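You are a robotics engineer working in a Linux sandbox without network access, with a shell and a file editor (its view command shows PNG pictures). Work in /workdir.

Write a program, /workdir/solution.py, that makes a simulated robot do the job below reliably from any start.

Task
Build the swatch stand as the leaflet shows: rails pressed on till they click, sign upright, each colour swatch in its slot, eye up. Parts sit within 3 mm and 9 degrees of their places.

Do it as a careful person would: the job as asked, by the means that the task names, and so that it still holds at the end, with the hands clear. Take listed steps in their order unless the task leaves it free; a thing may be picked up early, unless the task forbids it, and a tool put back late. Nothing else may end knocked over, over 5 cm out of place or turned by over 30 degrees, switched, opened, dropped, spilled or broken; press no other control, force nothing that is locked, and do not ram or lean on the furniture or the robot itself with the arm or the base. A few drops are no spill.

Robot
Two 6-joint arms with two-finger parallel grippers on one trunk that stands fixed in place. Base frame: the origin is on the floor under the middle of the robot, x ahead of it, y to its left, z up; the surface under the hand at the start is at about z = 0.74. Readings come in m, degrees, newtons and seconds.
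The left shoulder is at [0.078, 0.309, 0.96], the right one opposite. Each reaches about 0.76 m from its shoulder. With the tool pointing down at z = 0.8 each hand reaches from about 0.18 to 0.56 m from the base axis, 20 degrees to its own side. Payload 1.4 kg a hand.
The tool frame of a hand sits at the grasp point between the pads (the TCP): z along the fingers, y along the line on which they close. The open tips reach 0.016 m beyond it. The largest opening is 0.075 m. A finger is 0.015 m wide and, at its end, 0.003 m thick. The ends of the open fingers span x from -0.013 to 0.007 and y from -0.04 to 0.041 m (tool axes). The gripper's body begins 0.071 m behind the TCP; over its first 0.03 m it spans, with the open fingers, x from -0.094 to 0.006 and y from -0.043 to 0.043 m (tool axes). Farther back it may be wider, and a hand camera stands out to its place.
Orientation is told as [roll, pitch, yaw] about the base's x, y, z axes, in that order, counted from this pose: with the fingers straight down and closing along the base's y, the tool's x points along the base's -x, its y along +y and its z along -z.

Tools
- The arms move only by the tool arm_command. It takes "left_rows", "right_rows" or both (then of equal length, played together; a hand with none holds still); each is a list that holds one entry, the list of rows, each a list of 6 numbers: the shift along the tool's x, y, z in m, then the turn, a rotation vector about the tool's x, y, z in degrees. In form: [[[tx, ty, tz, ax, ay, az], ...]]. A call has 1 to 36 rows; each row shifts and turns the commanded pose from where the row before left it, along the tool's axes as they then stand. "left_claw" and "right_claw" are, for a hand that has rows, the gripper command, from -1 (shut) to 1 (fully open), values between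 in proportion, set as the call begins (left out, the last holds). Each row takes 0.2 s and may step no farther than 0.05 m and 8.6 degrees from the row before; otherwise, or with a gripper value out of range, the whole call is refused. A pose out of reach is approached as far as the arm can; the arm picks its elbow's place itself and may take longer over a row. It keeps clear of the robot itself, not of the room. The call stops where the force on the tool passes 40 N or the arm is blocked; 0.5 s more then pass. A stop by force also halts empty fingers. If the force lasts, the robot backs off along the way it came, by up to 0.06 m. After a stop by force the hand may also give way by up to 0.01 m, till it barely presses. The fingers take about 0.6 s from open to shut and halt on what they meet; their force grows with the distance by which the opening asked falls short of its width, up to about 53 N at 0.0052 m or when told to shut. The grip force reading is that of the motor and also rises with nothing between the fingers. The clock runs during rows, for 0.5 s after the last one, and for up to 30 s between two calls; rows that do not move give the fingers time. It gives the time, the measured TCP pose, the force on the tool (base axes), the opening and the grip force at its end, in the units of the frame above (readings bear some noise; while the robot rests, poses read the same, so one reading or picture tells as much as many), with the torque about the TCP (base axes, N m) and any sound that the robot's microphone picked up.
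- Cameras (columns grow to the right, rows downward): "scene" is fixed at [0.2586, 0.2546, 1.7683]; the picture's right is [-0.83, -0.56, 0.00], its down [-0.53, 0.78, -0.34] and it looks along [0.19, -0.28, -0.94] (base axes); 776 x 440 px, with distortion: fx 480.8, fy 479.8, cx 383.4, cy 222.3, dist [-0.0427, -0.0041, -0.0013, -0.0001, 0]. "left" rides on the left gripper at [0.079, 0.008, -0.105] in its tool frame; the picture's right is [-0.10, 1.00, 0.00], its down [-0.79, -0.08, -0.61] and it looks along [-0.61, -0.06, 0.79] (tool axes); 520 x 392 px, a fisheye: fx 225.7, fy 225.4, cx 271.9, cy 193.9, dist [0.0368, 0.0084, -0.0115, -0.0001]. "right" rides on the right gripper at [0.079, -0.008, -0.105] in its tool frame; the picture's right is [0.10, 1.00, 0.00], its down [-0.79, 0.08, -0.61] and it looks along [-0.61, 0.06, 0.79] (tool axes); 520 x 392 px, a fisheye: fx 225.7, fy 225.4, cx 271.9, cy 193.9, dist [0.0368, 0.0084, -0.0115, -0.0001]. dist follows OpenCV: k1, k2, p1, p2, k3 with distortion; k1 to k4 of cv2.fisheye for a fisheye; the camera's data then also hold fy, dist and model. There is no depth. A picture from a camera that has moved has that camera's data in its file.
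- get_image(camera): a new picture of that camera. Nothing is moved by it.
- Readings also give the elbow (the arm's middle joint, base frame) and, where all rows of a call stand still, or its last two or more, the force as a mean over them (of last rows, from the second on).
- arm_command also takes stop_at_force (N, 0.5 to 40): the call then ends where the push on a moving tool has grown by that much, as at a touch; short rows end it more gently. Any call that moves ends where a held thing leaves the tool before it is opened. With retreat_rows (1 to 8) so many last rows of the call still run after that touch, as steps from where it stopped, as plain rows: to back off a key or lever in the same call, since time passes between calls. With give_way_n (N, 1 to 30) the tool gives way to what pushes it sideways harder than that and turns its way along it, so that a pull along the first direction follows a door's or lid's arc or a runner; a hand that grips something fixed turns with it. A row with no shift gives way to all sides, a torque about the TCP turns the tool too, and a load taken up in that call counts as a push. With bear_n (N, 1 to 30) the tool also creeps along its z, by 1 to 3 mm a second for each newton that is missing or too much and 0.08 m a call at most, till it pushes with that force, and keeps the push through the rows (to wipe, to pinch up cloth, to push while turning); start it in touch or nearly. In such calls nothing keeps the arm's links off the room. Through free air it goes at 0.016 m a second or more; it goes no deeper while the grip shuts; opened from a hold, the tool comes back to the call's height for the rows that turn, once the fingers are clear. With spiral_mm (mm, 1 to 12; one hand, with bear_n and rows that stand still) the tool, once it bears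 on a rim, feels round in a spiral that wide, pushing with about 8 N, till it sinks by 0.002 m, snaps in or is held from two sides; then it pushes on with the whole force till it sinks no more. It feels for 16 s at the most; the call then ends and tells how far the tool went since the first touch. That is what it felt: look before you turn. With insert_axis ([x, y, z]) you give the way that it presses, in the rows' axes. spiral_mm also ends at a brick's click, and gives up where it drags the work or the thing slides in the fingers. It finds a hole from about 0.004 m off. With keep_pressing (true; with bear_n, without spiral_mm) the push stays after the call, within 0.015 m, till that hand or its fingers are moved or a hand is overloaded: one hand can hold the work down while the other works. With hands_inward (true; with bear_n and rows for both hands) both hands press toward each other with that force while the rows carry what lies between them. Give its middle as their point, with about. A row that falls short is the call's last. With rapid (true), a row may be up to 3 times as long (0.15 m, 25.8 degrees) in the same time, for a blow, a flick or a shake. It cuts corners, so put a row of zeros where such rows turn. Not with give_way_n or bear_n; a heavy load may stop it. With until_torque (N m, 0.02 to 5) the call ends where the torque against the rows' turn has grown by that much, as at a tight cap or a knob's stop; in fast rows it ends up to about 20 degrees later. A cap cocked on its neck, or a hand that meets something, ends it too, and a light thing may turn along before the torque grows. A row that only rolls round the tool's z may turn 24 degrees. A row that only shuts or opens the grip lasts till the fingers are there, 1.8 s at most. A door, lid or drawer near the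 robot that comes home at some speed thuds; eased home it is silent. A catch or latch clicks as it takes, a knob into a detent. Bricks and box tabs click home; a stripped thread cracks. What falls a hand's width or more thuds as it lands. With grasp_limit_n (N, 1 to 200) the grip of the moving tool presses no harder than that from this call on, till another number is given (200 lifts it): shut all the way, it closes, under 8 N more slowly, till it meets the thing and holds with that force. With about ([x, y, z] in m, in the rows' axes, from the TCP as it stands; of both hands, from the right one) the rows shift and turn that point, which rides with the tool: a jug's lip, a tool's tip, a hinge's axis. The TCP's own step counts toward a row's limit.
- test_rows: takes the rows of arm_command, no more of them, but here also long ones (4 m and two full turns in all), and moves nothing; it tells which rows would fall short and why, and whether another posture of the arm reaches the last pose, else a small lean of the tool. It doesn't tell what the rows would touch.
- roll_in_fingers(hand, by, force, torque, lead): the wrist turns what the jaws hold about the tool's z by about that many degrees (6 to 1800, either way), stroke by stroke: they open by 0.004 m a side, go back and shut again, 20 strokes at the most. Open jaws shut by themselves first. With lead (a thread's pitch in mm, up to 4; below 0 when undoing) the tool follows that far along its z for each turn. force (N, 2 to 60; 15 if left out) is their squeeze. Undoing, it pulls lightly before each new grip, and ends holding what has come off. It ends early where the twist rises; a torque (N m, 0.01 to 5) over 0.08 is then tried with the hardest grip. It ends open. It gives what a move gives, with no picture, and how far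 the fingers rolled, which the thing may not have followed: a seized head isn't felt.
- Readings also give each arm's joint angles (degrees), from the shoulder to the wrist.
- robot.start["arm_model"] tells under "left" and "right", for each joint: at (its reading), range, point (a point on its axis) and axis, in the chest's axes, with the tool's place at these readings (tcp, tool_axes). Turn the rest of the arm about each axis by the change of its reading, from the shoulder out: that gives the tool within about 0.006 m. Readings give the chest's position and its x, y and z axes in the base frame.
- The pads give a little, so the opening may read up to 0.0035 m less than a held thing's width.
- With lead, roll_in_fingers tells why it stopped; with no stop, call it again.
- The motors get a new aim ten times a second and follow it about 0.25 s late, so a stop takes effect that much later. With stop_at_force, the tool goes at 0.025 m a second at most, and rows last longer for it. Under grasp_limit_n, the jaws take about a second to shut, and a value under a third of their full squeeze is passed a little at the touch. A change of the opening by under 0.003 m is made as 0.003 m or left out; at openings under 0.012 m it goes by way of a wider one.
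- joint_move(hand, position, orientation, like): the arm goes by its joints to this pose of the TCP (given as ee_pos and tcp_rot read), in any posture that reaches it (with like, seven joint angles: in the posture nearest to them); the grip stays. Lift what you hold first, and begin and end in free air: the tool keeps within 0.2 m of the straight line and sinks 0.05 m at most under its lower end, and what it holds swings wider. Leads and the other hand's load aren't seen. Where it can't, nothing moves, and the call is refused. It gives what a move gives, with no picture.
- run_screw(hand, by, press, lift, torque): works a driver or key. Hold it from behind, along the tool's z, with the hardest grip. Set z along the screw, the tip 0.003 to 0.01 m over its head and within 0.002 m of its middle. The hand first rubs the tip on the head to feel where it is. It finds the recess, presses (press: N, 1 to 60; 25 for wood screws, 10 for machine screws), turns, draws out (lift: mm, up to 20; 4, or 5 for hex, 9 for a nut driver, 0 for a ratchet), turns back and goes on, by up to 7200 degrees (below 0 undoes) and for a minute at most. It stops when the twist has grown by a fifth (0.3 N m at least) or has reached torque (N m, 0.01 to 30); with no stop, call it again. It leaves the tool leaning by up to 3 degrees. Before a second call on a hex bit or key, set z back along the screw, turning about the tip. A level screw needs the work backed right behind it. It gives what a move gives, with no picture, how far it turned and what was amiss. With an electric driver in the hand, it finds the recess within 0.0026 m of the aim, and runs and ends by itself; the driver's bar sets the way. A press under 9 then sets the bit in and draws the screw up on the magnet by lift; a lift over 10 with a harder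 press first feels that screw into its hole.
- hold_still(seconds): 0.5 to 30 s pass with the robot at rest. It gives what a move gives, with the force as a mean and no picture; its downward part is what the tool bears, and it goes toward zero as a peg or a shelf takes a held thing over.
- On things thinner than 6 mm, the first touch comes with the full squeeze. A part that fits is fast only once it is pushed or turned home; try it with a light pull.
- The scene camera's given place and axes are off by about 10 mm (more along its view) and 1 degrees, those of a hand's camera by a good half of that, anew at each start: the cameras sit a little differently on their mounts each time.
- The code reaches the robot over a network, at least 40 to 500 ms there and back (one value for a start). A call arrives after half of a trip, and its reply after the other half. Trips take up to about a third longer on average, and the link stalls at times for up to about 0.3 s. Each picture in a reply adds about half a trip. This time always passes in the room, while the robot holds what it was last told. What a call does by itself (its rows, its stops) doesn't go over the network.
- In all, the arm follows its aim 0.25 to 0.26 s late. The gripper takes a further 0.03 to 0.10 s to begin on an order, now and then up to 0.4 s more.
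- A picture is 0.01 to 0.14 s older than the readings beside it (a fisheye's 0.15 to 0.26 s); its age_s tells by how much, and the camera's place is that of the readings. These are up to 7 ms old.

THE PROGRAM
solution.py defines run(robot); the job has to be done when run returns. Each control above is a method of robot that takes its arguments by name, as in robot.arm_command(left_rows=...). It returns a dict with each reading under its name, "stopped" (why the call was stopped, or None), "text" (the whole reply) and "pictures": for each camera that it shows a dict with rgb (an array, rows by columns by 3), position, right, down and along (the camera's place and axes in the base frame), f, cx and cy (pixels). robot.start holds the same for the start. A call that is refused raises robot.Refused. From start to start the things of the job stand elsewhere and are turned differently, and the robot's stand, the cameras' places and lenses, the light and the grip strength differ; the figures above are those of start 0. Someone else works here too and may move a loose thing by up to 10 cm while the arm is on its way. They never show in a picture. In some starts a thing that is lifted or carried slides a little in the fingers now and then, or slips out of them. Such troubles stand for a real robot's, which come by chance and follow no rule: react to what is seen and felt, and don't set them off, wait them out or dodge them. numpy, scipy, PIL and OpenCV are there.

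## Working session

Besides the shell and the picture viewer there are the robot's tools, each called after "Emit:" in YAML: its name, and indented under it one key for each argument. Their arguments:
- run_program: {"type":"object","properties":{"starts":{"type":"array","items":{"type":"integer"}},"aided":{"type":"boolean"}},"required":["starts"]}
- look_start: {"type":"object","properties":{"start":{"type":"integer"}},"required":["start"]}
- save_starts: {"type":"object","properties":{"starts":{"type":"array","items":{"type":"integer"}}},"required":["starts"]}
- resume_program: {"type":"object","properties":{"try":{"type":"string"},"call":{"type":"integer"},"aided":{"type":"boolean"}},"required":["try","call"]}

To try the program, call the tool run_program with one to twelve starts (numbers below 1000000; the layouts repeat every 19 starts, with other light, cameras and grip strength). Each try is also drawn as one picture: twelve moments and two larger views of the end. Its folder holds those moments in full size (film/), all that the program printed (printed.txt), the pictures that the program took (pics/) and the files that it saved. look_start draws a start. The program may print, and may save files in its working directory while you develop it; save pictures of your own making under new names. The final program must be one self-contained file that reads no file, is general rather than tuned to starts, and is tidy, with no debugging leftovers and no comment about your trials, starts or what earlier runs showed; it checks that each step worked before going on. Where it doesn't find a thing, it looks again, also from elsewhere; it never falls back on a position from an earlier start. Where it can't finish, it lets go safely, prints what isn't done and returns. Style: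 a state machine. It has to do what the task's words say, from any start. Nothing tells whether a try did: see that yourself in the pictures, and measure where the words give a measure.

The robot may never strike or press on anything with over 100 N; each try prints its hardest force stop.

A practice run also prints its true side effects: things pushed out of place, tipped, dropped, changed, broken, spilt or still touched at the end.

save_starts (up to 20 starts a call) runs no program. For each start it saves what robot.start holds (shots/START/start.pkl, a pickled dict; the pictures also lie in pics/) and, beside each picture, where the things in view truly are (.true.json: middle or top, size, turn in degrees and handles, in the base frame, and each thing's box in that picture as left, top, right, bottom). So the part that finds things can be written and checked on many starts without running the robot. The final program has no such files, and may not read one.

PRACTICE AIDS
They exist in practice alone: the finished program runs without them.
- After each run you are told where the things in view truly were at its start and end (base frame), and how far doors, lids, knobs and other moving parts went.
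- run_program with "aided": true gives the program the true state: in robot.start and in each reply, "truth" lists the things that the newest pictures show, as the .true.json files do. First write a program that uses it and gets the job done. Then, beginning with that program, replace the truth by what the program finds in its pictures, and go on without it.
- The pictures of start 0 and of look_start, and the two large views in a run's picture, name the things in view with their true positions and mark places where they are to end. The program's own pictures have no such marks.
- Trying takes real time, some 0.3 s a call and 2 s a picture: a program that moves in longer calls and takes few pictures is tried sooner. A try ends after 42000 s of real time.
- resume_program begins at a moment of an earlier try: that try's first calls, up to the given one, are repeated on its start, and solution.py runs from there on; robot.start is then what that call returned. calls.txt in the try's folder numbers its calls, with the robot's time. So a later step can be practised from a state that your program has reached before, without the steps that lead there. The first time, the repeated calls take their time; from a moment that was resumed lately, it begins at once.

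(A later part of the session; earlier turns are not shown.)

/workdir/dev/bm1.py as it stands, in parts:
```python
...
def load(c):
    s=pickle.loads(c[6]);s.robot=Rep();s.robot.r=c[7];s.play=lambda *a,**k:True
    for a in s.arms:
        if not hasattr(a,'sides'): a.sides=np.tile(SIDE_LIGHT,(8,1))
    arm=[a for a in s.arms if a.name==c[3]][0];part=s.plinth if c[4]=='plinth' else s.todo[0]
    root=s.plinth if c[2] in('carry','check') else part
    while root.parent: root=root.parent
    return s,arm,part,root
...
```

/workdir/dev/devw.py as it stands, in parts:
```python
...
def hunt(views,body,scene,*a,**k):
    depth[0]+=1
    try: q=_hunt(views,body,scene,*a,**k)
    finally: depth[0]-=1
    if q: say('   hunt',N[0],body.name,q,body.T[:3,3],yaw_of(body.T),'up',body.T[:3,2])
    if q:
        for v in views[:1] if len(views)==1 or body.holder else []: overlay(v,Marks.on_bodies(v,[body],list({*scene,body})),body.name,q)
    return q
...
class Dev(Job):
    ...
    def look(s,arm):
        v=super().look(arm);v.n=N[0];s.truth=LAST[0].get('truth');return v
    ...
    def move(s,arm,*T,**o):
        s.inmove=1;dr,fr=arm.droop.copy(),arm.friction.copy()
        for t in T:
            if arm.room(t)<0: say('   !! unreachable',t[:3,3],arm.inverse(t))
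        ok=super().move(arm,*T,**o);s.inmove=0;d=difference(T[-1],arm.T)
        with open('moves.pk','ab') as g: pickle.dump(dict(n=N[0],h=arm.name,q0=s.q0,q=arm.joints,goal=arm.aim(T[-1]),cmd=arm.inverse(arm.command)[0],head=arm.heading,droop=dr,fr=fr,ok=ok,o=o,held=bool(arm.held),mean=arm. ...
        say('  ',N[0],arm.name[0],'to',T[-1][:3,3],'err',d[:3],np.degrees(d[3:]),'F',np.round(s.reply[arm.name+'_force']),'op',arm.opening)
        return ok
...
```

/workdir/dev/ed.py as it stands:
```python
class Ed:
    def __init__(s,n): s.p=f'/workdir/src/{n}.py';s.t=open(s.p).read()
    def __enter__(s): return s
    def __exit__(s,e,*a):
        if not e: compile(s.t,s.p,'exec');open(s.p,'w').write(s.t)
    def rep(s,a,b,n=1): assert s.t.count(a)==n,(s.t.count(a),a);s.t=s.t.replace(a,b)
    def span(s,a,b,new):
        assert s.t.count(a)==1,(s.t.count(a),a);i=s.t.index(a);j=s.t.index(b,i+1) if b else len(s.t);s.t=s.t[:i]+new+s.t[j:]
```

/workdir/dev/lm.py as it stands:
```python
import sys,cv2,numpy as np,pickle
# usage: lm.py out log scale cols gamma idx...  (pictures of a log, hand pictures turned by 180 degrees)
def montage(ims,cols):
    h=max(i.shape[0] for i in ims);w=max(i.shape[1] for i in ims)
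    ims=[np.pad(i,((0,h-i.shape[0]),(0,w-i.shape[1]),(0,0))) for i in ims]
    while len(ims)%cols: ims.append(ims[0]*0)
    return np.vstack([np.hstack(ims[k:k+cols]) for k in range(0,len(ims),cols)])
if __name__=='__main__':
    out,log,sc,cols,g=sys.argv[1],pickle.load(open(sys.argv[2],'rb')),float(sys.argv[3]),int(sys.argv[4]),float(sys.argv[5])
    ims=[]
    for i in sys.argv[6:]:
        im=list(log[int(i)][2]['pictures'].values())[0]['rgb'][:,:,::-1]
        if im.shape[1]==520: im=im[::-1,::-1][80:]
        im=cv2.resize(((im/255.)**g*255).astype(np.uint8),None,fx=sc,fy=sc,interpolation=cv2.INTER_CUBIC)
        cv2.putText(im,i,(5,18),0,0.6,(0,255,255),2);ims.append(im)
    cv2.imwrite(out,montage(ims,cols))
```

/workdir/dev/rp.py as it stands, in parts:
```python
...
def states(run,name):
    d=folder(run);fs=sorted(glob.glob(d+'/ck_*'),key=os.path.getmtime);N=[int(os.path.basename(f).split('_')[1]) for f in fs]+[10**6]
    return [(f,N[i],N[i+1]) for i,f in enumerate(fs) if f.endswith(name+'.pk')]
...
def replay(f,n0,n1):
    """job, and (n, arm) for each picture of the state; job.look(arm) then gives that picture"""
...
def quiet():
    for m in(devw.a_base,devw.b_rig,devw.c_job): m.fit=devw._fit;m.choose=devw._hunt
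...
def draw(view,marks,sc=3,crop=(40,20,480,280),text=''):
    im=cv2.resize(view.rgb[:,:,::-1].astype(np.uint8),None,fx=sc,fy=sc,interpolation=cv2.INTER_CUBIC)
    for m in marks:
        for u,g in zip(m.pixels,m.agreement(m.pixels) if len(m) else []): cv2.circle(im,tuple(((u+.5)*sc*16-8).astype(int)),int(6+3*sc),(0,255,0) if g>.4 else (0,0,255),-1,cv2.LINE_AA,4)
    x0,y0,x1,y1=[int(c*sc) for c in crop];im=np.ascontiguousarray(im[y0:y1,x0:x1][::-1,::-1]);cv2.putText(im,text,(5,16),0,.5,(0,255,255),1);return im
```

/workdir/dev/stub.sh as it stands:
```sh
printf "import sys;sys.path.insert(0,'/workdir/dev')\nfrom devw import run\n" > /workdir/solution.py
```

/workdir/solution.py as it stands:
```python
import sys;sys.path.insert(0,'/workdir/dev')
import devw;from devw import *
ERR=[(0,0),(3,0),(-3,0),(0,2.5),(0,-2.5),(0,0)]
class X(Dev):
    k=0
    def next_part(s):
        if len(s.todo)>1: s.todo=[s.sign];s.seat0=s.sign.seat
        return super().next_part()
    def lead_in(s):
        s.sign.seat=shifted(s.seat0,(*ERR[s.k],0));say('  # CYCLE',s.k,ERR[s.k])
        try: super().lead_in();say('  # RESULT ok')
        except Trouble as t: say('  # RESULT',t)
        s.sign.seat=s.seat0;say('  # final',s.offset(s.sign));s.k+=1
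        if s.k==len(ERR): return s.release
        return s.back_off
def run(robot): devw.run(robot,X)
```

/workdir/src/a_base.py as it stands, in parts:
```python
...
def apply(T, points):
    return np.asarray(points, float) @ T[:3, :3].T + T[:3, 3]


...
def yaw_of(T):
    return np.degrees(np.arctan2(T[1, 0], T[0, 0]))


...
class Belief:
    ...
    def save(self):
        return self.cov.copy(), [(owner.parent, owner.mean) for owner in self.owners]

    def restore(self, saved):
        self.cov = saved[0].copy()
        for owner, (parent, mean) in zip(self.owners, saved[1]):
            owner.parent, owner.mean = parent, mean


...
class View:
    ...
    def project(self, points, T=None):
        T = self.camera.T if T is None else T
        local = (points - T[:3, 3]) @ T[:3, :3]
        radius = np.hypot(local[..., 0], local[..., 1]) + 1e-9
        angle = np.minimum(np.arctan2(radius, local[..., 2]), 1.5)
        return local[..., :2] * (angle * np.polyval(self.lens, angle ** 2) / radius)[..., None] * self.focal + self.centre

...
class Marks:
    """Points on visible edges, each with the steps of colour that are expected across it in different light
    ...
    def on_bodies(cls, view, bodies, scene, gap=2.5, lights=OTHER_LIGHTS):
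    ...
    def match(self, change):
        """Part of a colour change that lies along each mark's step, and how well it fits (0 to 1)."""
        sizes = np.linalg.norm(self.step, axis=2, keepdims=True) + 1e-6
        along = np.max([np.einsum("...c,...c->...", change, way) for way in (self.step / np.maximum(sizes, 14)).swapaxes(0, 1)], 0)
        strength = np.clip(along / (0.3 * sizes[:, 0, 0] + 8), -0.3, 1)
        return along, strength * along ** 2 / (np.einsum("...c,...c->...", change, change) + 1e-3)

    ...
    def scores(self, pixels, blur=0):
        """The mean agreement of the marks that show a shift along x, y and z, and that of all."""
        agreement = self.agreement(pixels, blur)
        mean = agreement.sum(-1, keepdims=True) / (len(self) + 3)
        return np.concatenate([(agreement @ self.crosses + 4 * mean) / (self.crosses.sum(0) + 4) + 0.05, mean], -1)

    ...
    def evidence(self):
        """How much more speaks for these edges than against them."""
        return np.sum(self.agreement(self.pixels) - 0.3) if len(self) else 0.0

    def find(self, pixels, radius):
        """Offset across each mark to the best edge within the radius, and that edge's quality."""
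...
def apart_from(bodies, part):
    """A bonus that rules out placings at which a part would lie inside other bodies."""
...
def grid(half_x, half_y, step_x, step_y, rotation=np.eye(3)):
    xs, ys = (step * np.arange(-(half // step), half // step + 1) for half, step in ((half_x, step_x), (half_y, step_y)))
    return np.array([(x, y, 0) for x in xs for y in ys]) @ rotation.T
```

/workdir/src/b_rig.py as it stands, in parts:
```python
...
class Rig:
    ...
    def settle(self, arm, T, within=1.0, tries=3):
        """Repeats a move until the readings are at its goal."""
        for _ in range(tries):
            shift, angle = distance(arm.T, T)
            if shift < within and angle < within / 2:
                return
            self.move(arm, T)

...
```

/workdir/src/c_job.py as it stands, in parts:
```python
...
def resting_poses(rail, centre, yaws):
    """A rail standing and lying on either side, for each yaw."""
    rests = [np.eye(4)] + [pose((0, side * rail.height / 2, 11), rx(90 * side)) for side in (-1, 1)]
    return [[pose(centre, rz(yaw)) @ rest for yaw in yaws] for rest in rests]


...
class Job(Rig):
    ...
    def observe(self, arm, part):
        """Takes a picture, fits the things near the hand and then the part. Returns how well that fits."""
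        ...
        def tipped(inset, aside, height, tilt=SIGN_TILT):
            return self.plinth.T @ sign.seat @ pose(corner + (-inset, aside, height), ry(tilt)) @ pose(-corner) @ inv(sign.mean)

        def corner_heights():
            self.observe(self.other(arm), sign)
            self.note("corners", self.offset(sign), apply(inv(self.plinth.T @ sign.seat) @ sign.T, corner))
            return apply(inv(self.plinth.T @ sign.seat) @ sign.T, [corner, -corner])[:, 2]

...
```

```bash
cd /workdir/dev; cat > /tmp/e1.py <<'EOF'
from ed import Ed
with Ed('c_job') as e:
    e.span("        for sway in (1.5, 3, 4):","            if corner_heights()[0]","""        for aside in (0, 0, 2, -2):
            self.move(arm, tipped(5, aside, sign.depth + 4), pace=6)
            self.observe(arm, sign)
            corner_heights()
            self.settle(arm, tipped(5, aside, sign.depth + 4), 0.8, 2)
            self.move(arm, tipped(5, aside, sign.depth - 7), pace=2, free=False)
""")
EOF
PYTHONPATH=. python3 /tmp/e1.py; sed -i 's/^ERR=.*/ERR=[(0,0),(3,0),(-3,0),(0,0),(0,0),(0,0)]/' ../solution.py
```

```text
(no output)
```

Emit:
run_program:
  starts: [209,211]

```text
start 209: the program ran to its end; ended at 539 s after 207 calls; force stops 0; side effects: none; picture: runs/028_start209/film.png
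truly, at the start (base frame, m): swatch stand plinth middle [0.468, 0.013, 0.753], turned -165.0 degrees; colour swatch middle [0.435, -0.375, 0.769], turned -90.0 degrees; colour swatch middle [0.504, 0.371, 0.769], turned -93.0 degrees; colour swatch middle [0.496, 0.232, 0.769], turned -93.0 degrees; colour swatch middle [0.495, -0.235, 0.769], turned -90.0 degrees; colour swatch middle [0.435, -0.235, 0.769], turned -90.0 degrees; colour swatch middle [0.5, 0.302, 0.769], turned -93.0 degrees; colour swatch middle [0.44, 0.305, 0.769], turned -93.0 degrees; colour swatch middle [0.444, 0.375, 0.769], turned -93.0 degrees; colour swatch middle [0.495, -0.305, 0.769], turned -90.0 degrees; colour swatch middle [0.437, 0.235, 0.769], turned -93.0 degrees; colour swatch middle [0.435, -0.305, 0.769], turned -90.0 degrees; colour swatch middle [0.495, -0.375, 0.769], turned -90.0 degrees; header sign middle [0.62, -0.305, 0.808], turned -90.0 degrees; low rail middle [0.56, 0.298, 0.752], turned -93.0 degrees; middle rail middle [0.555, -0.305, 0.76], turned -90.0 degrees
truly, at the end (base frame, m): swatch stand plinth middle [0.354, -0.007, 0.753], turned 179.0 degrees; colour swatch middle [0.424, -0.372, 0.769], turned -90.0 degrees; colour swatch middle [0.504, 0.371, 0.769], turned -93.0 degrees; colour swatch middle [0.496, 0.232, 0.769], turned -93.0 degrees; colour swatch middle [0.483, -0.232, 0.769], turned -90.0 degrees; colour swatch middle [0.423, -0.232, 0.769], turned -90.0 degrees; colour swatch middle [0.5, 0.302, 0.769], turned -93.0 degrees; colour swatch middle [0.44, 0.305, 0.769], turned -93.0 degrees; colour swatch middle [0.444, 0.375, 0.769], turned -93.0 degrees; colour swatch middle [0.484, -0.302, 0.769], turned -90.0 degrees; colour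 swatch middle [0.437, 0.235, 0.769], turned -93.0 degrees; colour swatch middle [0.424, -0.302, 0.769], turned -90.0 degrees; colour swatch middle [0.484, -0.372, 0.769], turned -90.0 degrees; header sign middle [0.353, -0.089, 0.817], turned 179.0 degrees; low rail middle [0.56, 0.298, 0.752], turned -93.0 degrees; middle rail middle [0.544, -0.301, 0.76], turned -90.0 degrees

start 211: the program ran to its end; ended at 519 s after 206 calls; force stops 0; side effects: none; picture: runs/028_start211/film.png
truly, at the start (base frame, m): swatch stand plinth middle [0.478, 0.052, 0.753], turned -177.0 degrees; colour swatch middle [0.435, -0.325, 0.769], turned -90.0 degrees; colour swatch middle [0.495, 0.425, 0.769], turned -90.0 degrees; colour swatch middle [0.495, 0.285, 0.769], turned -90.0 degrees; colour swatch middle [0.495, -0.185, 0.769], turned -90.0 degrees; colour swatch middle [0.435, -0.185, 0.769], turned -90.0 degrees; colour swatch middle [0.495, 0.355, 0.769], turned -90.0 degrees; colour swatch middle [0.435, 0.355, 0.769], turned -90.0 degrees; colour swatch middle [0.435, 0.425, 0.769], turned -90.0 degrees; colour swatch middle [0.495, -0.255, 0.769], turned -90.0 degrees; colour swatch middle [0.435, 0.285, 0.769], turned -90.0 degrees; colour swatch middle [0.435, -0.255, 0.769], turned -90.0 degrees; colour swatch middle [0.495, -0.325, 0.769], turned -90.0 degrees; header sign middle [0.62, -0.255, 0.808], turned -90.0 degrees; low rail middle [0.555, 0.355, 0.752], turned -90.0 degrees; middle rail middle [0.555, -0.255, 0.76], turned -90.0 degrees
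truly, at the end (base frame, m): swatch stand plinth middle [0.362, 0.011, 0.753], turned -176.0 degrees; colour swatch middle [0.42, -0.324, 0.769], turned -91.0 degrees; colour swatch middle [0.495, 0.425, 0.769], turned -90.0 degrees; colour swatch middle [0.495, 0.285, 0.769], turned -90.0 degrees; colour swatch middle [0.481, -0.185, 0.769], turned -91.0 degrees; colour swatch middle [0.421, -0.184, 0.769], turned -91.0 degrees; colour swatch middle [0.495, 0.355, 0.769], turned -90.0 degrees; colour swatch middle [0.435, 0.355, 0.769], turned -90.0 degrees; colour swatch middle [0.435, 0.425, 0.769], turned -90.0 degrees; colour swatch middle [0.48, -0.255, 0.769], turned -91.0 degrees; colour swatch middle [0.435, 0.285, 0.769], turned -90.0 degrees; colour swatch middle [0.42, -0.254, 0.769], turned -91.0 degrees; colour swatch middle [0.48, -0.325, 0.769], turned -91.0 degrees; header sign middle [0.368, -0.069, 0.817], turned -176.0 degrees; low rail middle [0.555, 0.355, 0.752], turned -90.0 degrees; middle rail middle [0.54, -0.255, 0.76], turned -91.0 degrees
```

```bash
cd /workdir; for s in 209 211; do echo $s; grep -E "CYCLE|RESULT|corners|final|TROUBLE|track" runs/028_start$s/say.txt | cut -c1-130; done
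```

```text
209
  # TROUBLE the plinth has moved
  # CYCLE 0 (0, 0)
  # corners [-3.7  0.7 25.1 -0.   3.8 -0.3] [81.1  0.2 19.5]
  # corners [-4.2  0.9 13.2  0.2  3.7  0.1] [80.6  1.1  7.7]
  # corners [-0.1  1.   0.5  0.4  0.3 -0.1] [84.9  0.9  0.1]
  # RESULT ok
  # final [-0.1  1.   0.5  0.4  0.3 -0.1]
  # CYCLE 1 (3, 0)
  # corners [-4.6 -0.1 23.  -0.2  3.8 -0.1] [80.2 -0.3 17.4]
  # corners [-5.8 -2.1 20.3 -0.4  4.3  0.3] [78.9 -1.6 13.9]
  # corners [-2.   1.8 20.8  0.3  3.7 -0.3] [82.8  1.4 15.4]
  # corners [-6.2  0.9 15.1 -0.1  4.1 -0.1] [78.6  0.7  9. ]
  # corners [-3.2  0.9  1.4  0.1  0.8  0.3] [81.8  1.3  0.2]
  # RESULT ok
  # final [-0.2  0.9  1.4  0.1  0.8  0.3]
  # CYCLE 2 (-3, 0)
  # corners [-6.7  2.1 23.   0.3  4.2 -0.3] [78.1  1.8 16.8]
  # corners [-7.3  0.5 12.8  0.1  4.3  0.1] [77.5  0.7  6.5]
  # corners [ 1.6  0.7  1.1  0.3 -0.2  0.1] [86.6  0.8  1.3]
  # RESULT ok
  # final [-1.4  0.7  1.1  0.3 -0.2  0.1]
  # CYCLE 3 (0, 0)
  # corners [-4.1  1.3 21.4  0.4  3.9  0.1] [80.7  1.4 15.6]
  # corners [-6.2  0.1 13.5 -0.1  3.9  0.3] [78.6  0.5  7.7]
  # corners [-1.2  0.6  1.3  0.1  0.4  0.2] [83.8  1.   0.8]
  # RESULT ok
  # final [-1.2  0.6  1.3  0.1  0.4  0.2]
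  # CYCLE 4 (0, 0)
  # corners [-4.9  0.2 23.7  0.1  3.9 -0.2] [79.9 -0.  17.9]
  # corners [-4.   0.1 13.   0.2  3.9  0.2] [80.8  0.5  7.2]
  # corners [-0.4  0.8  0.4  0.2  0.5  0.4] [84.6  1.4 -0.3]
  # RESULT ok
  # final [-0.4  0.8  0.4  0.2  0.5  0.4]
  # CYCLE 5 (0, 0)
  # corners [-4.6  0.5 25.9 -0.1  3.8 -0. ] [80.2  0.5 20.3]
  # corners [-5.9  0.7 13.9 -0.   4.1  0.2] [78.9  0.9  7.8]
  # corners [-1.3  0.7  2.5  0.4  0.4  0.2] [83.7  1.   1.8]
  # RESULT ok
  # final [-1.3  0.7  2.5  0.4  0.4  0.2]
211
  # CYCLE 0 (0, 0)
  # corners [-4.6 -0.7 24.8 -0.2  3.9 -0.1] [80.2 -0.9 19.1]
  # corners [-2.7  0.  12.1  0.   3.6  0.4] [82.1  0.6  6.7]
  # corners [-1.7  1.2  1.5  0.3  0.4 -0.1] [83.3  1.   0.8]
  # RESULT ok
  # final [-1.7  1.2  1.5  0.3  0.4 -0.1]
  # CYCLE 1 (3, 0)
  # corners [-4.7  1.6 24.   0.1  4.3  0.1] [80.1  1.7 17.6]
  # corners [-5.   0.1 13.9  0.3  3.8  0.2] [79.8  0.4  8.3]
  # corners [-4.6  0.5  1.6  0.3  0.6  0.1] [80.4  0.6  0.7]
  # RESULT ok
  # final [-1.6  0.5  1.6  0.3  0.6  0.1]
  # CYCLE 2 (-3, 0)
  # corners [-3.8  1.4 22.3  0.2  3.9 -0.3] [81.   1.  16.6]
  # corners [-5.5  0.1 13.9 -0.3  3.6 -0.1] [79.3 -0.   8.6]
  # corners [ 1.4  0.9  1.3  0.1 -0.1  0. ] [86.4  0.9  1.4]
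  # RESULT ok
  # final [-1.6  0.9  1.3  0.1 -0.1  0. ]
  # CYCLE 3 (0, 0)
  # corners [-3.8 -0.3 22.4 -0.1  3.7 -0. ] [81.  -0.3 16.9]
  # corners [-3.2 -0.  13.8  0.   3.9  0.6] [81.5  0.9  7.9]
  # corners [-1.2  1.   1.1 -0.1  0.3 -0. ] [83.8  0.9  0.7]
  # RESULT ok
  # final [-1.2  1.   1.1 -0.1  0.3 -0. ]
  # CYCLE 4 (0, 0)
  # corners [-3.5  0.8 21.8  0.2  3.5  0.1] [81.3  1.  16.7]
  # corners [-5.4 -1.7 19.9 -0.4  4.1  0.2] [79.3 -1.4 13.9]
  # corners [-3.3 -0.8 23.   0.1  4.  -0.1] [81.5 -1.  17.2]
  # corners [-6.4  0.9 14.5 -0.1  4.   0.1] [78.3  1.   8.5]
  # corners [-1.8  0.9  3.   0.2  0.5  0. ] [83.2  1.   2.2]
  # RESULT ok
  # final [-1.8  0.9  3.   0.2  0.5  0. ]
  # CYCLE 5 (0, 0)
  # corners [-4.4 -0.  20.   0.2  3.7 -0.2] [80.5 -0.3 14.4]
  # corners [-5.8  0.3 14.6  0.1  4.1  0.2] [79.   0.6  8.5]
  # corners [-1.6  1.3  1.5  0.2  0.4 -0. ] [83.4  1.3  0.9]
  # RESULT ok
  # final [-1.6  1.3  1.5  0.2  0.4 -0. ]
```

```bash
cd /workdir; ls runs/023_start204 | grep -v ck_; python3 - <<'EOF'
import re,glob,numpy as np,collections
np.set_printoptions(precision=2,suppress=True)
D=collections.defaultdict(list)
for f in glob.glob('/workdir/runs/02[13]_*/say.txt'):
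    part=None;arm=None
    for l in open(f):
        m=re.match(r'  # grasp (\w+)(?: (\w+))? ',l)
        if m: part='sign' if m[1]=='sign' else m[2]
        m=re.match(r'\s+\d+ ([lr]) to',l)
        if m: arm=m[1]
        m=re.match(r'  # (let go|left [\d.]+|off|in) \[(.*)\]',l)
        if m: D[m[1].split()[0],part,arm if m[1][:4]!='left' else ''].append(list(map(float,m[2].split())))
for k in sorted(D): a=np.array(D[k]);print(k,len(a),np.median(a,0),1.48*np.median(abs(a-np.median(a,0)),0))
EOF
```

```text
calls.pk
calls.txt
film
film.png
marks.pk
moves.pk
pics
printed.txt
say.txt
solution.py
('in', 'rail', 'l') 43 [-0.1  0.7  3.3  0.2  0.   0. ] [0.74 0.59 2.37 0.15 0.15 0.15]
('in', 'rail', 'r') 15 [ 0.3 -0.6  2.6 -0.1  0.1  0. ] [0.74 0.3  0.89 0.15 0.   0.15]
('in', 'sign', 'r') 28 [-1.35 -0.7  11.6  -0.2   0.35  0.05] [1.78 1.33 8.66 0.3  0.52 0.22]
('in', 'swatch', 'l') 101 [-0.2  0.8  1.6  0.2  0.1  0. ] [0.59 0.59 1.92 0.15 0.15 0.15]
('in', 'swatch', 'r') 104 [-0.3 -0.8  3.5 -0.2  0.1  0. ] [0.89 0.59 5.18 0.15 0.15 0.15]
('left', 'rail', '') 22 [0.   0.35 0.8  0.   0.   0.  ] [0.   0.22 0.74 0.3  0.   0.  ]
('left', 'sign', '') 181 [-0.1  0.1 -0.9 -2.  -0.4 -0.5] [0.3  0.   0.74 1.33 0.44 0.59]
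('left', 'swatch', '') 187 [-0.1  0.1 -0.7 -2.  -0.5 -0.5] [0.3  0.   0.59 1.33 0.44 0.44]
('let', 'rail', 'l') 41 [ 0.9  1.4  0.8  0.1 -0.3 -0.1] [1.04 1.04 0.59 0.44 0.59 0.15]
('let', 'rail', 'r') 13 [ 0.5 -0.8  1.1 -0.1 -0.3  0. ] [0.74 1.18 0.74 0.15 0.3  0.15]
('let', 'sign', 'r') 14 [-0.3 -0.1  1.2  0.   0.1 -0.1] [0.37 0.44 0.44 0.15 0.15 0.22]
('let', 'swatch', 'l') 91 [0.1 1.1 0.6 0.2 0.  0. ] [0.59 0.74 0.44 0.15 0.15 0.15]
('let', 'swatch', 'r') 96 [ 0.6 -1.2  0.7 -0.1 -0.1  0. ] [0.74 0.74 0.59 0.15 0.3  0.3 ]
('off', 'rail', 'l') 44 [ 0.6  -0.65 12.55  0.   -0.1   0.1 ] [1.04 1.11 0.96 0.22 0.15 0.15]
('off', 'rail', 'r') 15 [ 0.2  0.7 12.4  0.2  0.  -0.1] [0.59 0.3  0.74 0.15 0.15 0.15]
('off', 'sign', 'r') 30 [ 0.5   0.6  17.95  0.1  -0.1  -0.05] [1.04 1.11 1.18 0.15 0.22 0.07]
('off', 'swatch', 'l') 103 [ 0.4 -0.6 13.5 -0.1 -0.1  0. ] [0.89 1.04 1.04 0.15 0.3  0.15]
('off', 'swatch', 'r') 106 [ 0.3  0.6 13.6  0.1  0.   0. ] [0.74 1.04 0.89 0.3  0.15 0.15]
```

```bash
cd /workdir/dev; cat > ri0.py <<'EOF'
from rp import *
quiet();import collections
D=collections.defaultdict(list)
for run in('028_start209','028_start211','027_start206','027_start213'):
  for f,n0,n1 in states(run,'carry')[:3]:
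    s,gen=replay(f,n0,n1);s.placing=True
    for k,arm in gen:
        v=s.look(arm);P=s.plinth
        if s.see(v,P)<.6: continue
        m=Marks.on_bodies(v,[P],s.scene);off,q=m.find(m.pixels,2)
        L=apply(inv(P.T),m.points);rate=np.einsum('nc,nc->n',v.project(m.points+P.T[:3,1]*.01)-m.pixels,m.across)/.01
        for p,o,w,r,c in zip(L,off,q,rate,m.crosses):
            if w>.5 and abs(r)>.35 and c[1] and c[2]: D[round(p[1],1),round(p[2],1),arm.name].append(o/r)
for k in sorted(D):
    if len(D[k])>25: print(k,len(D[k]),np.median(D[k]).round(2),np.std(D[k]).round(2))
EOF
OMP_NUM_THREADS=1 python3 ri0.py | sed 's/np.float64//g'
```

```text
((-92.0), (5.0), 'left') 1361 0.05 0.81
((-92.0), (11.0), 'left') 705 0.29 0.61
((-92.0), (11.0), 'right') 1234 -0.06 0.54
((-90.0), (13.0), 'left') 39 -1.39 0.52
((-90.0), (13.0), 'right') 34 -0.05 0.22
((-64.0), (21.4), 'left') 113 -0.47 0.27
((-64.0), (21.4), 'right') 105 0.12 0.52
((-60.0), (21.4), 'left') 138 -0.12 0.24
((-60.0), (21.4), 'right') 100 0.69 0.24
((-16.0), (21.4), 'left') 137 -0.44 0.25
((-16.0), (21.4), 'right') 103 0.14 0.32
((-12.0), (21.4), 'left') 131 0.3 0.23
((-12.0), (21.4), 'right') 80 0.06 0.27
((32.0), (21.4), 'left') 119 -0.46 0.2
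((32.0), (21.4), 'right') 46 0.09 0.29
((36.0), (21.4), 'left') 121 0.78 0.3
((69.5), (27.0), 'left') 1088 -0.38 0.29
((74.7), (27.0), 'left') 1074 0.06 0.18
((80.8), (25.5), 'left') 1062 1.33 0.63
((80.8), (25.5), 'right') 339 0.07 0.54
((87.5), (27.0), 'left') 925 -0.27 1.07
((90.0), (13.0), 'left') 41 0.23 0.31
((90.0), (13.0), 'right') 279 -2.03 0.44
((92.0), (11.0), 'right') 1191 0.02 0.27
```

```bash
cd /workdir/dev; cat > /tmp/e1.py <<'EOF'
from ed import Ed
with Ed('c_job') as e:
    e.rep("        for aside in (0, 0, 2, -2):","        for aside in -arm.side * np.array([0.7, 0.7, 2.5, -1.5]):")
EOF
PYTHONPATH=. python3 /tmp/e1.py; sh stub.sh; cd ..; grep -E "==|#|hunt" runs/023_start201/say.txt | cut -c1-170 | head -60; cat dev/cn3.py
```

```text
== 0 calibrate t 0.0 cpu 0.56
== 10 find_trays t 10.4 cpu 0.91
   hunt 12 tray 1.11 [521.3 343.8 740. ] -0.03 up [-0. -0.  1.]
  # ['grey ', 'blue ', 'purpl', 'yello', 'teal ', 'orang'] [[114.0, 106.0, 94.0], [56.0, 72.0, 113.0], [88.0, 61.0, 106.0], [145.0, 113.0, 27.0], [52.0, 119.0, 104.0], [1
  # ['grey ', 'blue ', 'purpl', 'yello', 'teal ', 'orang'] [[115.0, 107.0, 94.0], [58.0, 74.0, 118.0], [90.0, 61.0, 106.0], [119.0, 91.0, 21.0], [46.0, 106.0, 93.0], [168
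   hunt 19 tray 1.06 [ 515.1 -237.4  740. ] 1.16 up [-0. -0.  1.]
  # ['grey ', 'blue ', 'purpl', 'yello', 'teal ', 'orang', 'red s', 'brown', 'green', 'black', 'white', 'pink '] [[116.0, 48.0, 38.0], [96.0, 69.0, 47.0], [55.0, 99.0, 56
  # ['grey ', 'blue ', 'purpl', 'yello', 'teal ', 'orang', 'red s', 'brown', 'green', 'black', 'white', 'pink '] [[139.0, 59.0, 46.0], [98.0, 71.0, 49.0], [58.0, 104.0, 5
== 24 find_parts t 51.0 cpu 7.68
  # sign [np.float64(-0.01908731115690898), np.float64(1.8052657439992144)]
== 24 read_leaflet t 51.0 cpu 47.06
== 24 find_plinth t 51.0 cpu 47.06
   hunt 26 plinth 0.77 [465.7  81.5 739.8] 171.3 up [0. 0. 1.]
== 30 search t 98.1 cpu 49.76
  # located low rail 0.0 [500.  57. 740.] 0.0 [0. 0. 1.]
  # located low rail 0.0 [500.  57. 740.] 0.0 [0. 0. 1.]
  # located low rail 0.0 [500.  57. 740.] 0.0 [0. 0. 1.]
   hunt 58 low rail 0.51 [553.8 358.6 745.7] 83.16 up [-0.  0.  1.]
  # located low rail 0.51 [553.8 358.6 745.7] 83.16 [-0.  0.  1.]
  # located middle rail 0.0 [500.  57. 740.] 0.0 [0. 0. 1.]
  # located middle rail 0.0 [500.  57. 740.] 0.0 [0. 0. 1.]
  # located middle rail 0.0 [500.  57. 740.] 0.0 [0. 0. 1.]
   hunt 86 middle rail 0.54 [555.9 358.8 729.6] 83.17 up [-0.1  0.   1. ]
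  # located middle rail 0.54 [555.9 358.8 729.6] 83.17 [-0.1  0.   1. ]
  # located high rail 0.0 [500.  57. 740.] 0.0 [0. 0. 1.]
  # located high rail 0.0 [500.  57. 740.] 0.0 [0. 0. 1.]
  # located high rail 0.0 [500.  57. 740.] 0.0 [0. 0. 1.]
  # located high rail 0.0 [500.  57. 740.] 0.0 [0. 0. 1.]
  # located high rail 0.0 [500.  57. 740.] 0.0 [0. 0. 1.]
  # located high rail 0.0 [500.  57. 740.] 0.0 [0. 0. 1.]
  # located high rail 0.0 [500.  57. 740.] 0.0 [0. 0. 1.]
  # TROUBLE the high rail is not to be seen
== 138 back_off t 598.9 cpu 255.69
== 139 search t 618.0 cpu 255.76
  # located high rail 0.0 [500.  57. 740.] 0.0 [0. 0. 1.]
  # located high rail 0.0 [500.  57. 740.] 0.0 [0. 0. 1.]
  # located high rail 0.0 [500.  57. 740.] 0.0 [0. 0. 1.]
  # located high rail 0.0 [500.  57. 740.] 0.0 [0. 0. 1.]
  # located high rail 0.0 [500.  57. 740.] 0.0 [0. 0. 1.]
  # located high rail 0.0 [500.  57. 740.] 0.0 [0. 0. 1.]
  # located high rail 0.0 [500.  57. 740.] 0.0 [0. 0. 1.]
  # TROUBLE the high rail is not to be seen
== 191 back_off t 846.3 cpu 349.34
== 192 search t 866.3 cpu 349.4
  # located high rail 0.0 [500.  57. 740.] 0.0 [0. 0. 1.]
  # located high rail 0.0 [500.  57. 740.] 0.0 [0. 0. 1.]
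  # located high rail 0.0 [500.  57. 740.] 0.0 [0. 0. 1.]
  # located high rail 0.0 [500.  57. 740.] 0.0 [0. 0. 1.]
  # located high rail 0.0 [500.  57. 740.] 0.0 [0. 0. 1.]
  # located high rail 0.0 [500.  57. 740.] 0.0 [0. 0. 1.]
  # located high rail 0.0 [500.  57. 740.] 0.0 [0. 0. 1.]
  # TROUBLE the high rail is not to be seen
== 244 back_off t 1077.5 cpu 425.89
== 245 search t 1095.7 cpu 425.96
  # located high rail 0.0 [500.  57. 740.] 0.0 [0. 0. 1.]
  # located high rail 0.0 [500.  57. 740.] 0.0 [0. 0. 1.]
  # located high rail 0.0 [500.  57. 740.] 0.0 [0. 0. 1.]
  # located high rail 0.0 [500.  57. 740.] 0.0 [0. 0. 1.]
  # located high rail 0.0 [500.  57. 740.] 0.0 [0. 0. 1.]
  # located high rail 0.0 [500.  57. 740.] 0.0 [0. 0. 1.]
from rp import *
import time
quiet();_h=devw.c_job.hunt
def h(views,body,*a,**k):
    q=_h(views,body,*a,**k)
    if q: L.append(f"{body.name[0]}{'L' if body.T[1,3]>0 else 'R'}{'lie' if lying(body) else ''} {q:.2f}")
    return q
devw.c_job.hunt=h
for run,s in pickle.load(open(sys.argv[1],'rb')).items():
    s.views0=s.views;L=[];t=time.time();s.find_parts();print(run[-3:],round(time.time()-t),'; '.join(L),[r.name for r in s.lost],flush=True)
```

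```bash
cd /workdir; python3 dev/pv.py 023_start201 1.1 3 -12 -14 -16 -19 -21 -23; cat dev/cn0.py
```

```text
"""replays the finding of the trays; keeps the views"""
from rp import *
quiet()
class Play:
    def __init__(s,d):
        s.C=calls(d);s.n=0;s.start=None
class J(Job):
    def play(s,arm,*a,**k):
        s.n+=1;nm,kw,r=s.C[s.n];assert nm=='arm_command',s.n
        for e in s.arms:e.read(r)
        return True
    def move(s,arm,*a,**k): return s.play(arm)
    def get_image(s,camera): s.n+=1;return {'pictures':{camera:picture(s.C[s.n][2],camera)}}
out={}
for run in sys.argv[2:]:
    d=folder(run);f=glob.glob(d+'/ck_*_find_trays.pk')[0];s=pickle.load(open(f,'rb'))[0];rebuild(s);s.__class__=J;s.C=calls(d);s.robot=s;s.n=int(os.path.basename(f).split('_')[1])
    for a in s.arms: a.sides=np.tile(SIDE_LIGHT,(8,1))
    try: s.find_trays()
    except Exception as e: print(run,repr(e));continue
    print(run,[w.name[:3] for w in s.swatches],[len(v) for v in s.views.values()],flush=True)
    s.C=s.robot=None;s.__class__=Job;out[run]=s;CALLS.clear()
pickle.dump(out,open(sys.argv[1],'wb'))
```

View /workdir/v/a.png

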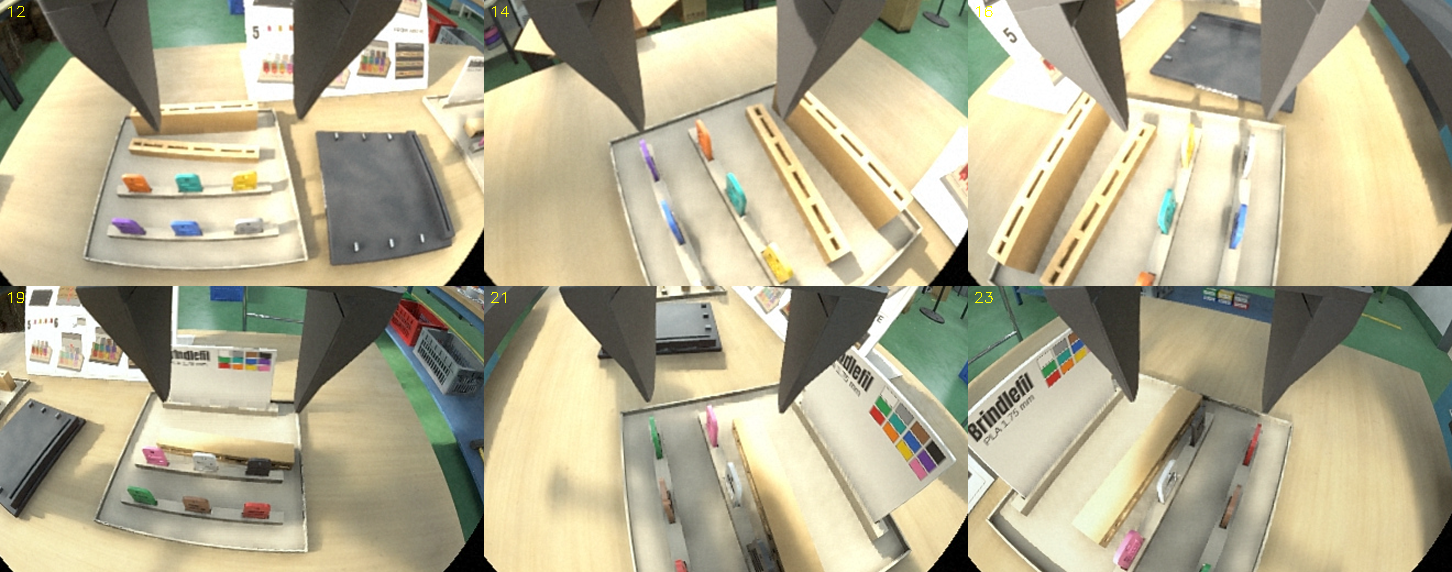

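```bash
cd /workdir/dev; export OMP_NUM_THREADS=1; python3 cn0.py /tmp/c201.pk 023_start201; cat > su0.py <<'EOF'
from rp import *
quiet()
s=list(pickle.load(open('/tmp/c201.pk','rb')).values())[0];ims=[]
L,R=s.trays.values()
for name,tray,k in(('low',L,0),('high',L,0),('middle',R,1),('middle',R,2)):
    rail=s.rails[name];views=s.views[tray];start=s.belief.save()
    poses=resting_poses(rail,apply(tray.T,(55,0,TRAY_FLOOR)),yaw_of(tray.T)+np.arange(-114,-65,6))[k]
    q=hunt(views,rail,s.scene,poses,grid(65,36,4,6,tray.T[:3,:3]),.05,tries=3,bonus=apart_from(s.scene,rail))
    print(name,k,q,rail.T[:3,3],yaw_of(rail.T))
    for v in views:
        m=Marks.on_bodies(v,[rail],s.scene+[rail]);print('   ',len(m),m.scores(m.pixels),v.gain,v.sides[:,1])
        if k<2:
            c=np.clip(m.pixels.mean(0).astype(int),(110,80),(410,312));ims.append(draw(v,[m],2.2,(*(c-(110,80)),*(c+(110,80))),name))
    s.belief.restore(start)
cv2.imwrite('/workdir/v/a.png',montage(ims,3))
EOF
python3 su0.py
```

```text
023_start201 ['gre', 'blu', 'pur', 'yel', 'tea', 'ora', 'red', 'bro', 'gre', 'bla', 'whi', 'pin'] [3, 3]
low 0 0.5644892267852287 [553.89 374.66 744.3 ] -95.36051771177092
    259 [0.56 0.66 0.65 0.6 ] [0.93 0.89 0.87] [0.59 0.59 0.59 0.59 0.59 0.59 0.59 0.59]
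    309 [0.63 0.68 0.67 0.62] [0.81 0.81 0.83] [0.59 0.59 0.59 0.59 1.23 0.59 0.59 0.59]
    335 [0.5  0.68 0.66 0.6 ] [0.72 0.73 0.77] [1.01 0.59 1.12 0.59 1.13 0.59 0.59 0.59]
high 0 0.39375287675979914 [611.12 348.68 743.95] -90.62637765365912
    178 [0.64 0.52 0.46 0.44] [0.93 0.89 0.87] [0.59 0.59 0.59 0.59 0.59 0.59 0.59 0.59]
    296 [0.58 0.53 0.5  0.46] [0.81 0.81 0.83] [0.59 0.59 0.59 0.59 1.23 0.59 0.59 0.59]
    354 [0.32 0.56 0.54 0.49] [0.72 0.73 0.77] [1.01 0.59 1.12 0.59 1.13 0.59 0.59 0.59]
middle 1 0.4108972497516759 [ 506.69 -262.57  755.18] -92.38966002233819
    129 [0.51 0.64 0.67 0.58] [1.03 0.98 0.93] [0.59 0.59 0.59 0.59 0.59 0.59 0.59 0.59]
    143 [0.34 0.47 0.5  0.42] [0.75 0.73 0.75] [0.59 0.59 0.59 0.59 1.   0.59 0.59 0.59]
    196 [0.34 0.61 0.65 0.55] [0.86 0.84 0.88] [0.59 0.59 0.59 0.59 0.82 0.59 0.59 0.59]
middle 2 0.4283924882557861 [ 541.35 -249.11  755.15] -90.20530024078818
    139 [0.55 0.65 0.67 0.59] [1.03 0.98 0.93] [0.59 0.59 0.59 0.59 0.59 0.59 0.59 0.59]
    143 [0.39 0.48 0.52 0.43] [0.75 0.73 0.75] [0.59 0.59 0.59 0.59 1.   0.59 0.59 0.59]
    199 [0.34 0.61 0.64 0.55] [0.86 0.84 0.88] [0.59 0.59 0.59 0.59 0.82 0.59 0.59 0.59]
```

View /workdir/v/a.png

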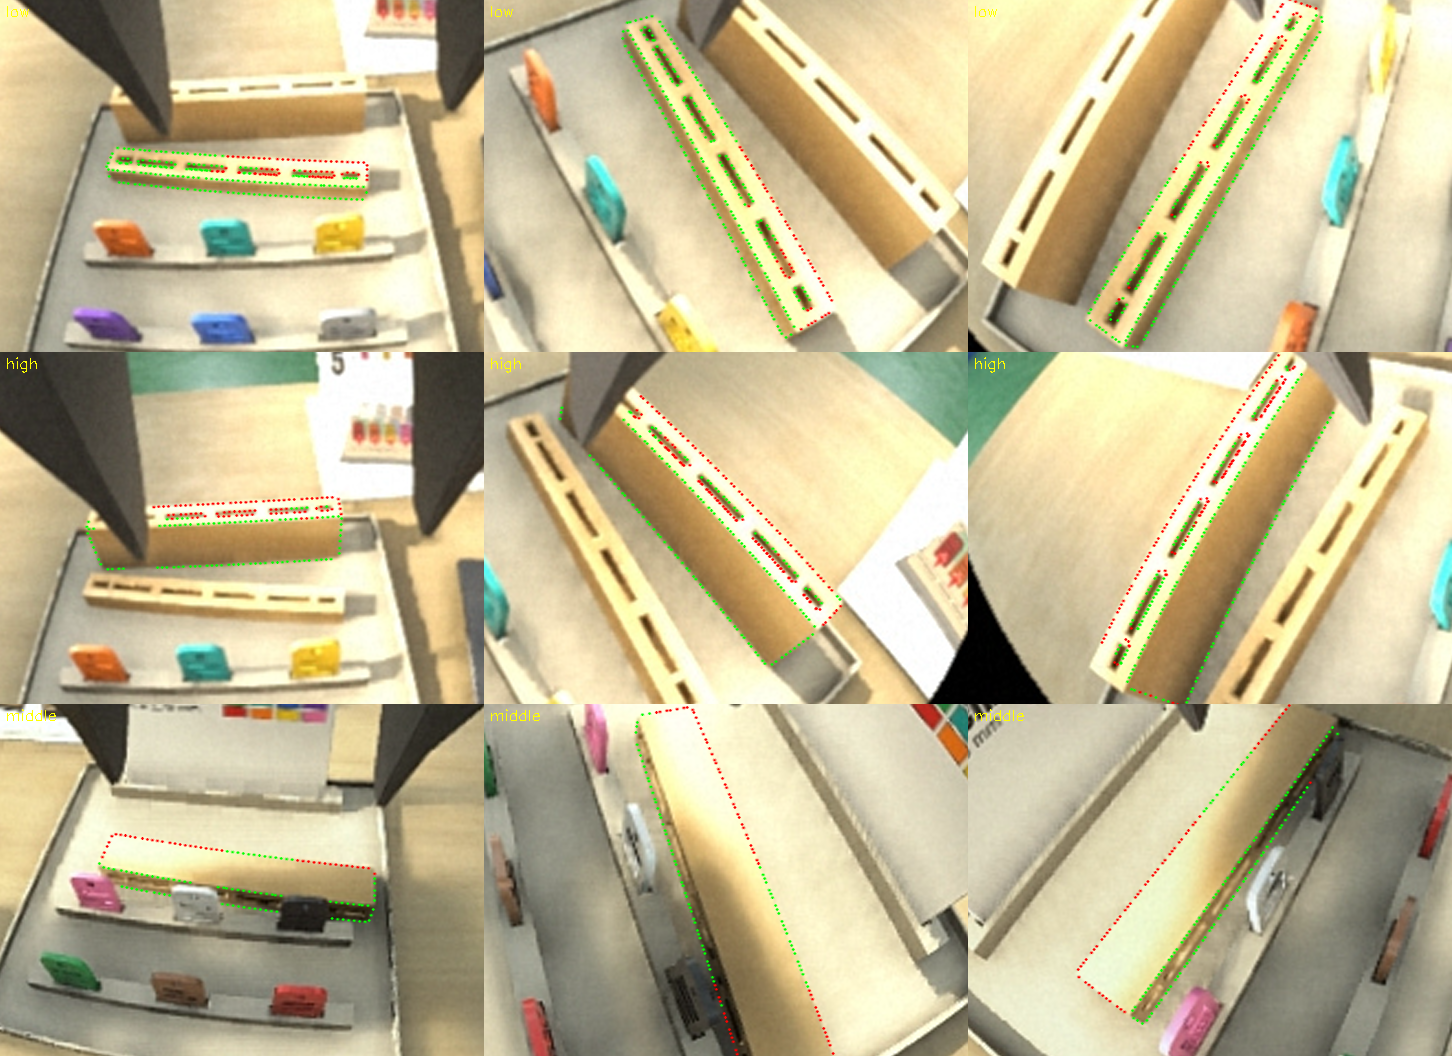

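```bash
cd /workdir/dev; export OMP_NUM_THREADS=1; cat > su1.py <<'EOF'
from rp import *
quiet()
s=list(pickle.load(open('/tmp/c201.pk','rb')).values())[0];ims=[]
L,R=s.trays.values();C={id(v):v.clear.copy() for vs in s.views.values() for v in vs}
for th in(256,245,235,225):
  for vs in s.views.values():
    for v in vs: v.clear=C[id(v)]&(cv2.erode(v.rgb.max(2),np.ones((5,5),np.uint8))<th)
  print(th,[round(1-v.clear.sum()/C[id(v)].sum(),2) for vs in s.views.values() for v in vs])
  for name,tray,k in(('low',L,0),('high',L,0),('middle',R,1),('middle',L,0),('high',R,1),('low',R,1),('low',R,0)):
    rail=s.rails[name];views=s.views[tray];start=s.belief.save()
    poses=resting_poses(rail,apply(tray.T,(55,0,TRAY_FLOOR)),yaw_of(tray.T)+np.arange(-114,-65,6))[k]
    q=hunt(views,rail,s.scene,poses,grid(65,36,4,6,tray.T[:3,:3]),.05,tries=3,bonus=apart_from(s.scene,rail))
    ms=[Marks.on_bodies(v,[rail],s.scene+[rail]) for v in views]
    print('  ',name,k,round(q,2),rail.T[:3,3].round(),'mean',np.round([m.scores(m.pixels)[3] for m in ms],2),'ev',round(sum(m.evidence() for m in ms)))
    s.belief.restore(start)
EOF
python3 su1.py
```

```text
256 [np.float64(0.0), np.float64(0.0), np.float64(0.0), np.float64(0.0), np.float64(0.0), np.float64(0.0)]
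   low 0 0.56 [554. 375. 744.] mean [0.6  0.62 0.6 ] ev 282
   high 0 0.39 [611. 349. 744.] mean [0.44 0.46 0.49] ev 145
   middle 1 0.41 [ 507. -263.  755.] mean [0.58 0.42 0.55] ev 108
   middle 0 0.28 [542. 326. 744.] mean [0.39 0.17 0.19] ev -55
   high 1 0.3 [ 507. -272.  755.] mean [0.5  0.3  0.49] ev 70
   low 1 0.45 [ 507. -269.  755.] mean [0.55 0.33 0.53] ev 84
   low 0 0.22 [ 610. -251.  744.] mean [0.46 0.21 0.3 ] ev 9
245 [np.float64(0.15), np.float64(0.18), np.float64(0.29), np.float64(0.02), np.float64(0.21), np.float64(0.0)]
   low 0 0.58 [555. 374. 744.] mean [0.62 0.64 0.63] ev 294
   high 0 0.19 [536. 347. 743.] mean [0.47 0.07 0.19] ev -44
   middle 1 0.47 [ 516. -261.  755.] mean [0.61 0.59 0.55] ev 123
   middle 0 0.31 [542. 338. 744.] mean [0.39 0.16 0.25] ev -24
   high 1 0.39 [ 513. -260.  755.] mean [0.53 0.61 0.5 ] ev 98
   low 1 0.49 [ 507. -282.  755.] mean [0.61 0.37 0.56] ev 92
   low 0 0.22 [ 520. -288.  746.] mean [0.32 0.11 0.29] ev -33
235 [np.float64(0.19), np.float64(0.22), np.float64(0.35), np.float64(0.08), np.float64(0.29), np.float64(0.02)]
   low 0 0.59 [554. 375. 744.] mean [0.61 0.65 0.65] ev 299
   high 0 0.2 [536. 347. 743.] mean [0.48 0.07 0.18] ev -42
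   middle 1 0.49 [ 507. -278.  755.] mean [0.74 0.59 0.55] ev 121
   middle 0 0.31 [542. 337. 744.] mean [0.4  0.17 0.27] ev -12
   high 1 0.4 [ 507. -263.  755.] mean [0.74 0.63 0.49] ev 109
   low 1 0.49 [ 507. -278.  755.] mean [0.62 0.37 0.6 ] ev 96
   low 0 0.22 [ 521. -275.  746.] mean [0.33 0.11 0.34] ev -16
225 [np.float64(0.23), np.float64(0.28), np.float64(0.41), np.float64(0.14), np.float64(0.33), np.float64(0.08)]
   low 0 0.58 [554. 375. 744.] mean [0.62 0.66 0.66] ev 304
   high 0 0.19 [536. 346. 743.] mean [0.47 0.07 0.16] ev -45
   middle 1 0.54 [ 507. -259.  755.] mean [0.75 0.6  0.61] ev 124
   middle 0 0.31 [541. 344. 744.] mean [0.43 0.18 0.27] ev 0
   high 1 0.52 [ 507. -259.  755.] mean [0.83 0.65 0.69] ev 131
   low 1 0.26 [ 509. -226.  755.] mean [0.52 0.41 0.55] ev 74
   low 0 0.23 [ 521. -276.  746.] mean [0.33 0.12 0.35] ev -10
```

```bash
cd /workdir; python3 - <<'EOF'
import re,glob,numpy as np
for f in sorted(glob.glob('/workdir/runs/02[13]_*/say.txt')):
    st=None;out=[];k=0
    for l in open(f):
        if l.startswith('=='): st=l.split()[2];k=0
        m=re.match(r'   see (\d+) (\w+ (?:swatch|rail)|sign) ([\d.]+) OK \d+ d \[(.*)\] \[(.*)\]',l)
        if m and st=='carry':
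            d=np.array(m[4].split(),float);r=np.array(m[5].split(),float)
            if np.linalg.norm(d)>3.5 or np.linalg.norm(r)>3: out.append(f"{m[1]}:{m[2][:3]}{m[2][-4:-3]} {np.linalg.norm(d):.0f}mm {np.linalg.norm(r):.0f}d")
    print(f[14:26],sum('has moved' in l for l in open(f)),' | '.join(dict((o.split(':')[0],o) for o in out).values())[:230])
EOF
```

```text
021_start100 0 57:lowr 2mm 3d | 60:lowr 1mm 3d | 84:midr 4mm 1d | 241:blaa 4mm 1d | 269:grea 4mm 1d | 295:teaa 4mm 1d | 325:blua 5mm 1d | 352:pura 4mm 1d | 378:reda 4mm 1d | 406:oraa 4mm 1d | 431:yela 4mm 1d | 501:sigs 4mm 1d
021_start101 0 59:lowr 33mm 2d | 60:lowr 26mm 2d | 63:lowr 28mm 2d | 91:midr 34mm 1d | 92:midr 7mm 1d | 94:midr 6mm 1d | 121:higr 31mm 2d | 122:higr 6mm 2d | 124:higr 5mm 2d | 125:higr 32mm 0d | 189:whia 5mm 1d | 192:whia 4mm 1d | 211:whia 7mm 1
021_start102 0 73:lowr 4mm 2d | 139:higr 13mm 5d | 366:pura 4mm 1d | 369:pura 4mm 1d | 450:yela 4mm 1d
021_start103 0 559:sigs 4mm 2d
021_start104 0 119:higr 5mm 2d | 234:blaa 4mm 1d | 261:grea 4mm 1d | 368:reda 5mm 2d
021_start105 0 97:midr 7mm 12d | 139:higr 2mm 3d | 171:whia 4mm 1d | 199:grea 49mm 6d | 200:grea 1mm 3d | 202:grea 13mm 2d | 283:broa 5mm 2d | 311:blaa 5mm 1d | 341:grea 8mm 4d | 553:yela 13mm 0d | 633:pina 3mm 3d | 725:sigs 5mm 0d | 728:sigs 4m
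021_start106 0 
021_start107 0 149:higr 11mm 3d | 316:teaa 4mm 1d | 344:blua 5mm 1d | 374:pura 4mm 1d | 401:reda 4mm 1d | 429:oraa 4mm 1d
023_start201 2 
023_start203 0 249:grea 4mm 1d | 298:blua 4mm 1d | 323:pura 4mm 1d | 350:reda 4mm 0d | 404:yela 4mm 1d
023_start204 0 481:sigs 4mm 1d
023_start205 2 92:midr 6mm 7d | 147:whia 4mm 1d
023_start206 2 71:lowr 9mm 6d | 74:lowr 3mm 6d | 99:midr 7mm 1d | 102:midr 4mm 0d | 122:midr 6mm 1d | 144:midr 4mm 1d | 190:higr 6mm 5d | 247:grea 4mm 1d | 278:broa 4mm 0d | 307:blaa 4mm 1d | 337:grea 4mm 0d | 367:teaa 5mm 1d | 393:blua 5mm 1d |
023_start207 1 316:teaa 4mm 1d | 366:pura 4mm 1d | 442:yela 4mm 1d
023_start208 1 99:lowr 6mm 1d | 102:lowr 5mm 2d | 174:higr 10mm 8d | 177:higr 4mm 2d | 203:whia 4mm 1d | 310:grea 4mm 1d | 335:teaa 4mm 1d | 414:reda 5mm 1d | 442:oraa 4mm 0d | 539:sigs 4mm 1d
023_start209 3 57:lowr 15mm 3d | 139:whia 4mm 1d | 518:sigs 7mm 3d
023_start210 0 
023_start211 0 510:blua 4mm 1d
023_start212 0 86:lowr 5mm 3d | 510:sigs 4mm 1d
023_start213 1 321:teaa 4mm 1d | 347:blua 4mm 1d | 553:sigs 4mm 2d
```

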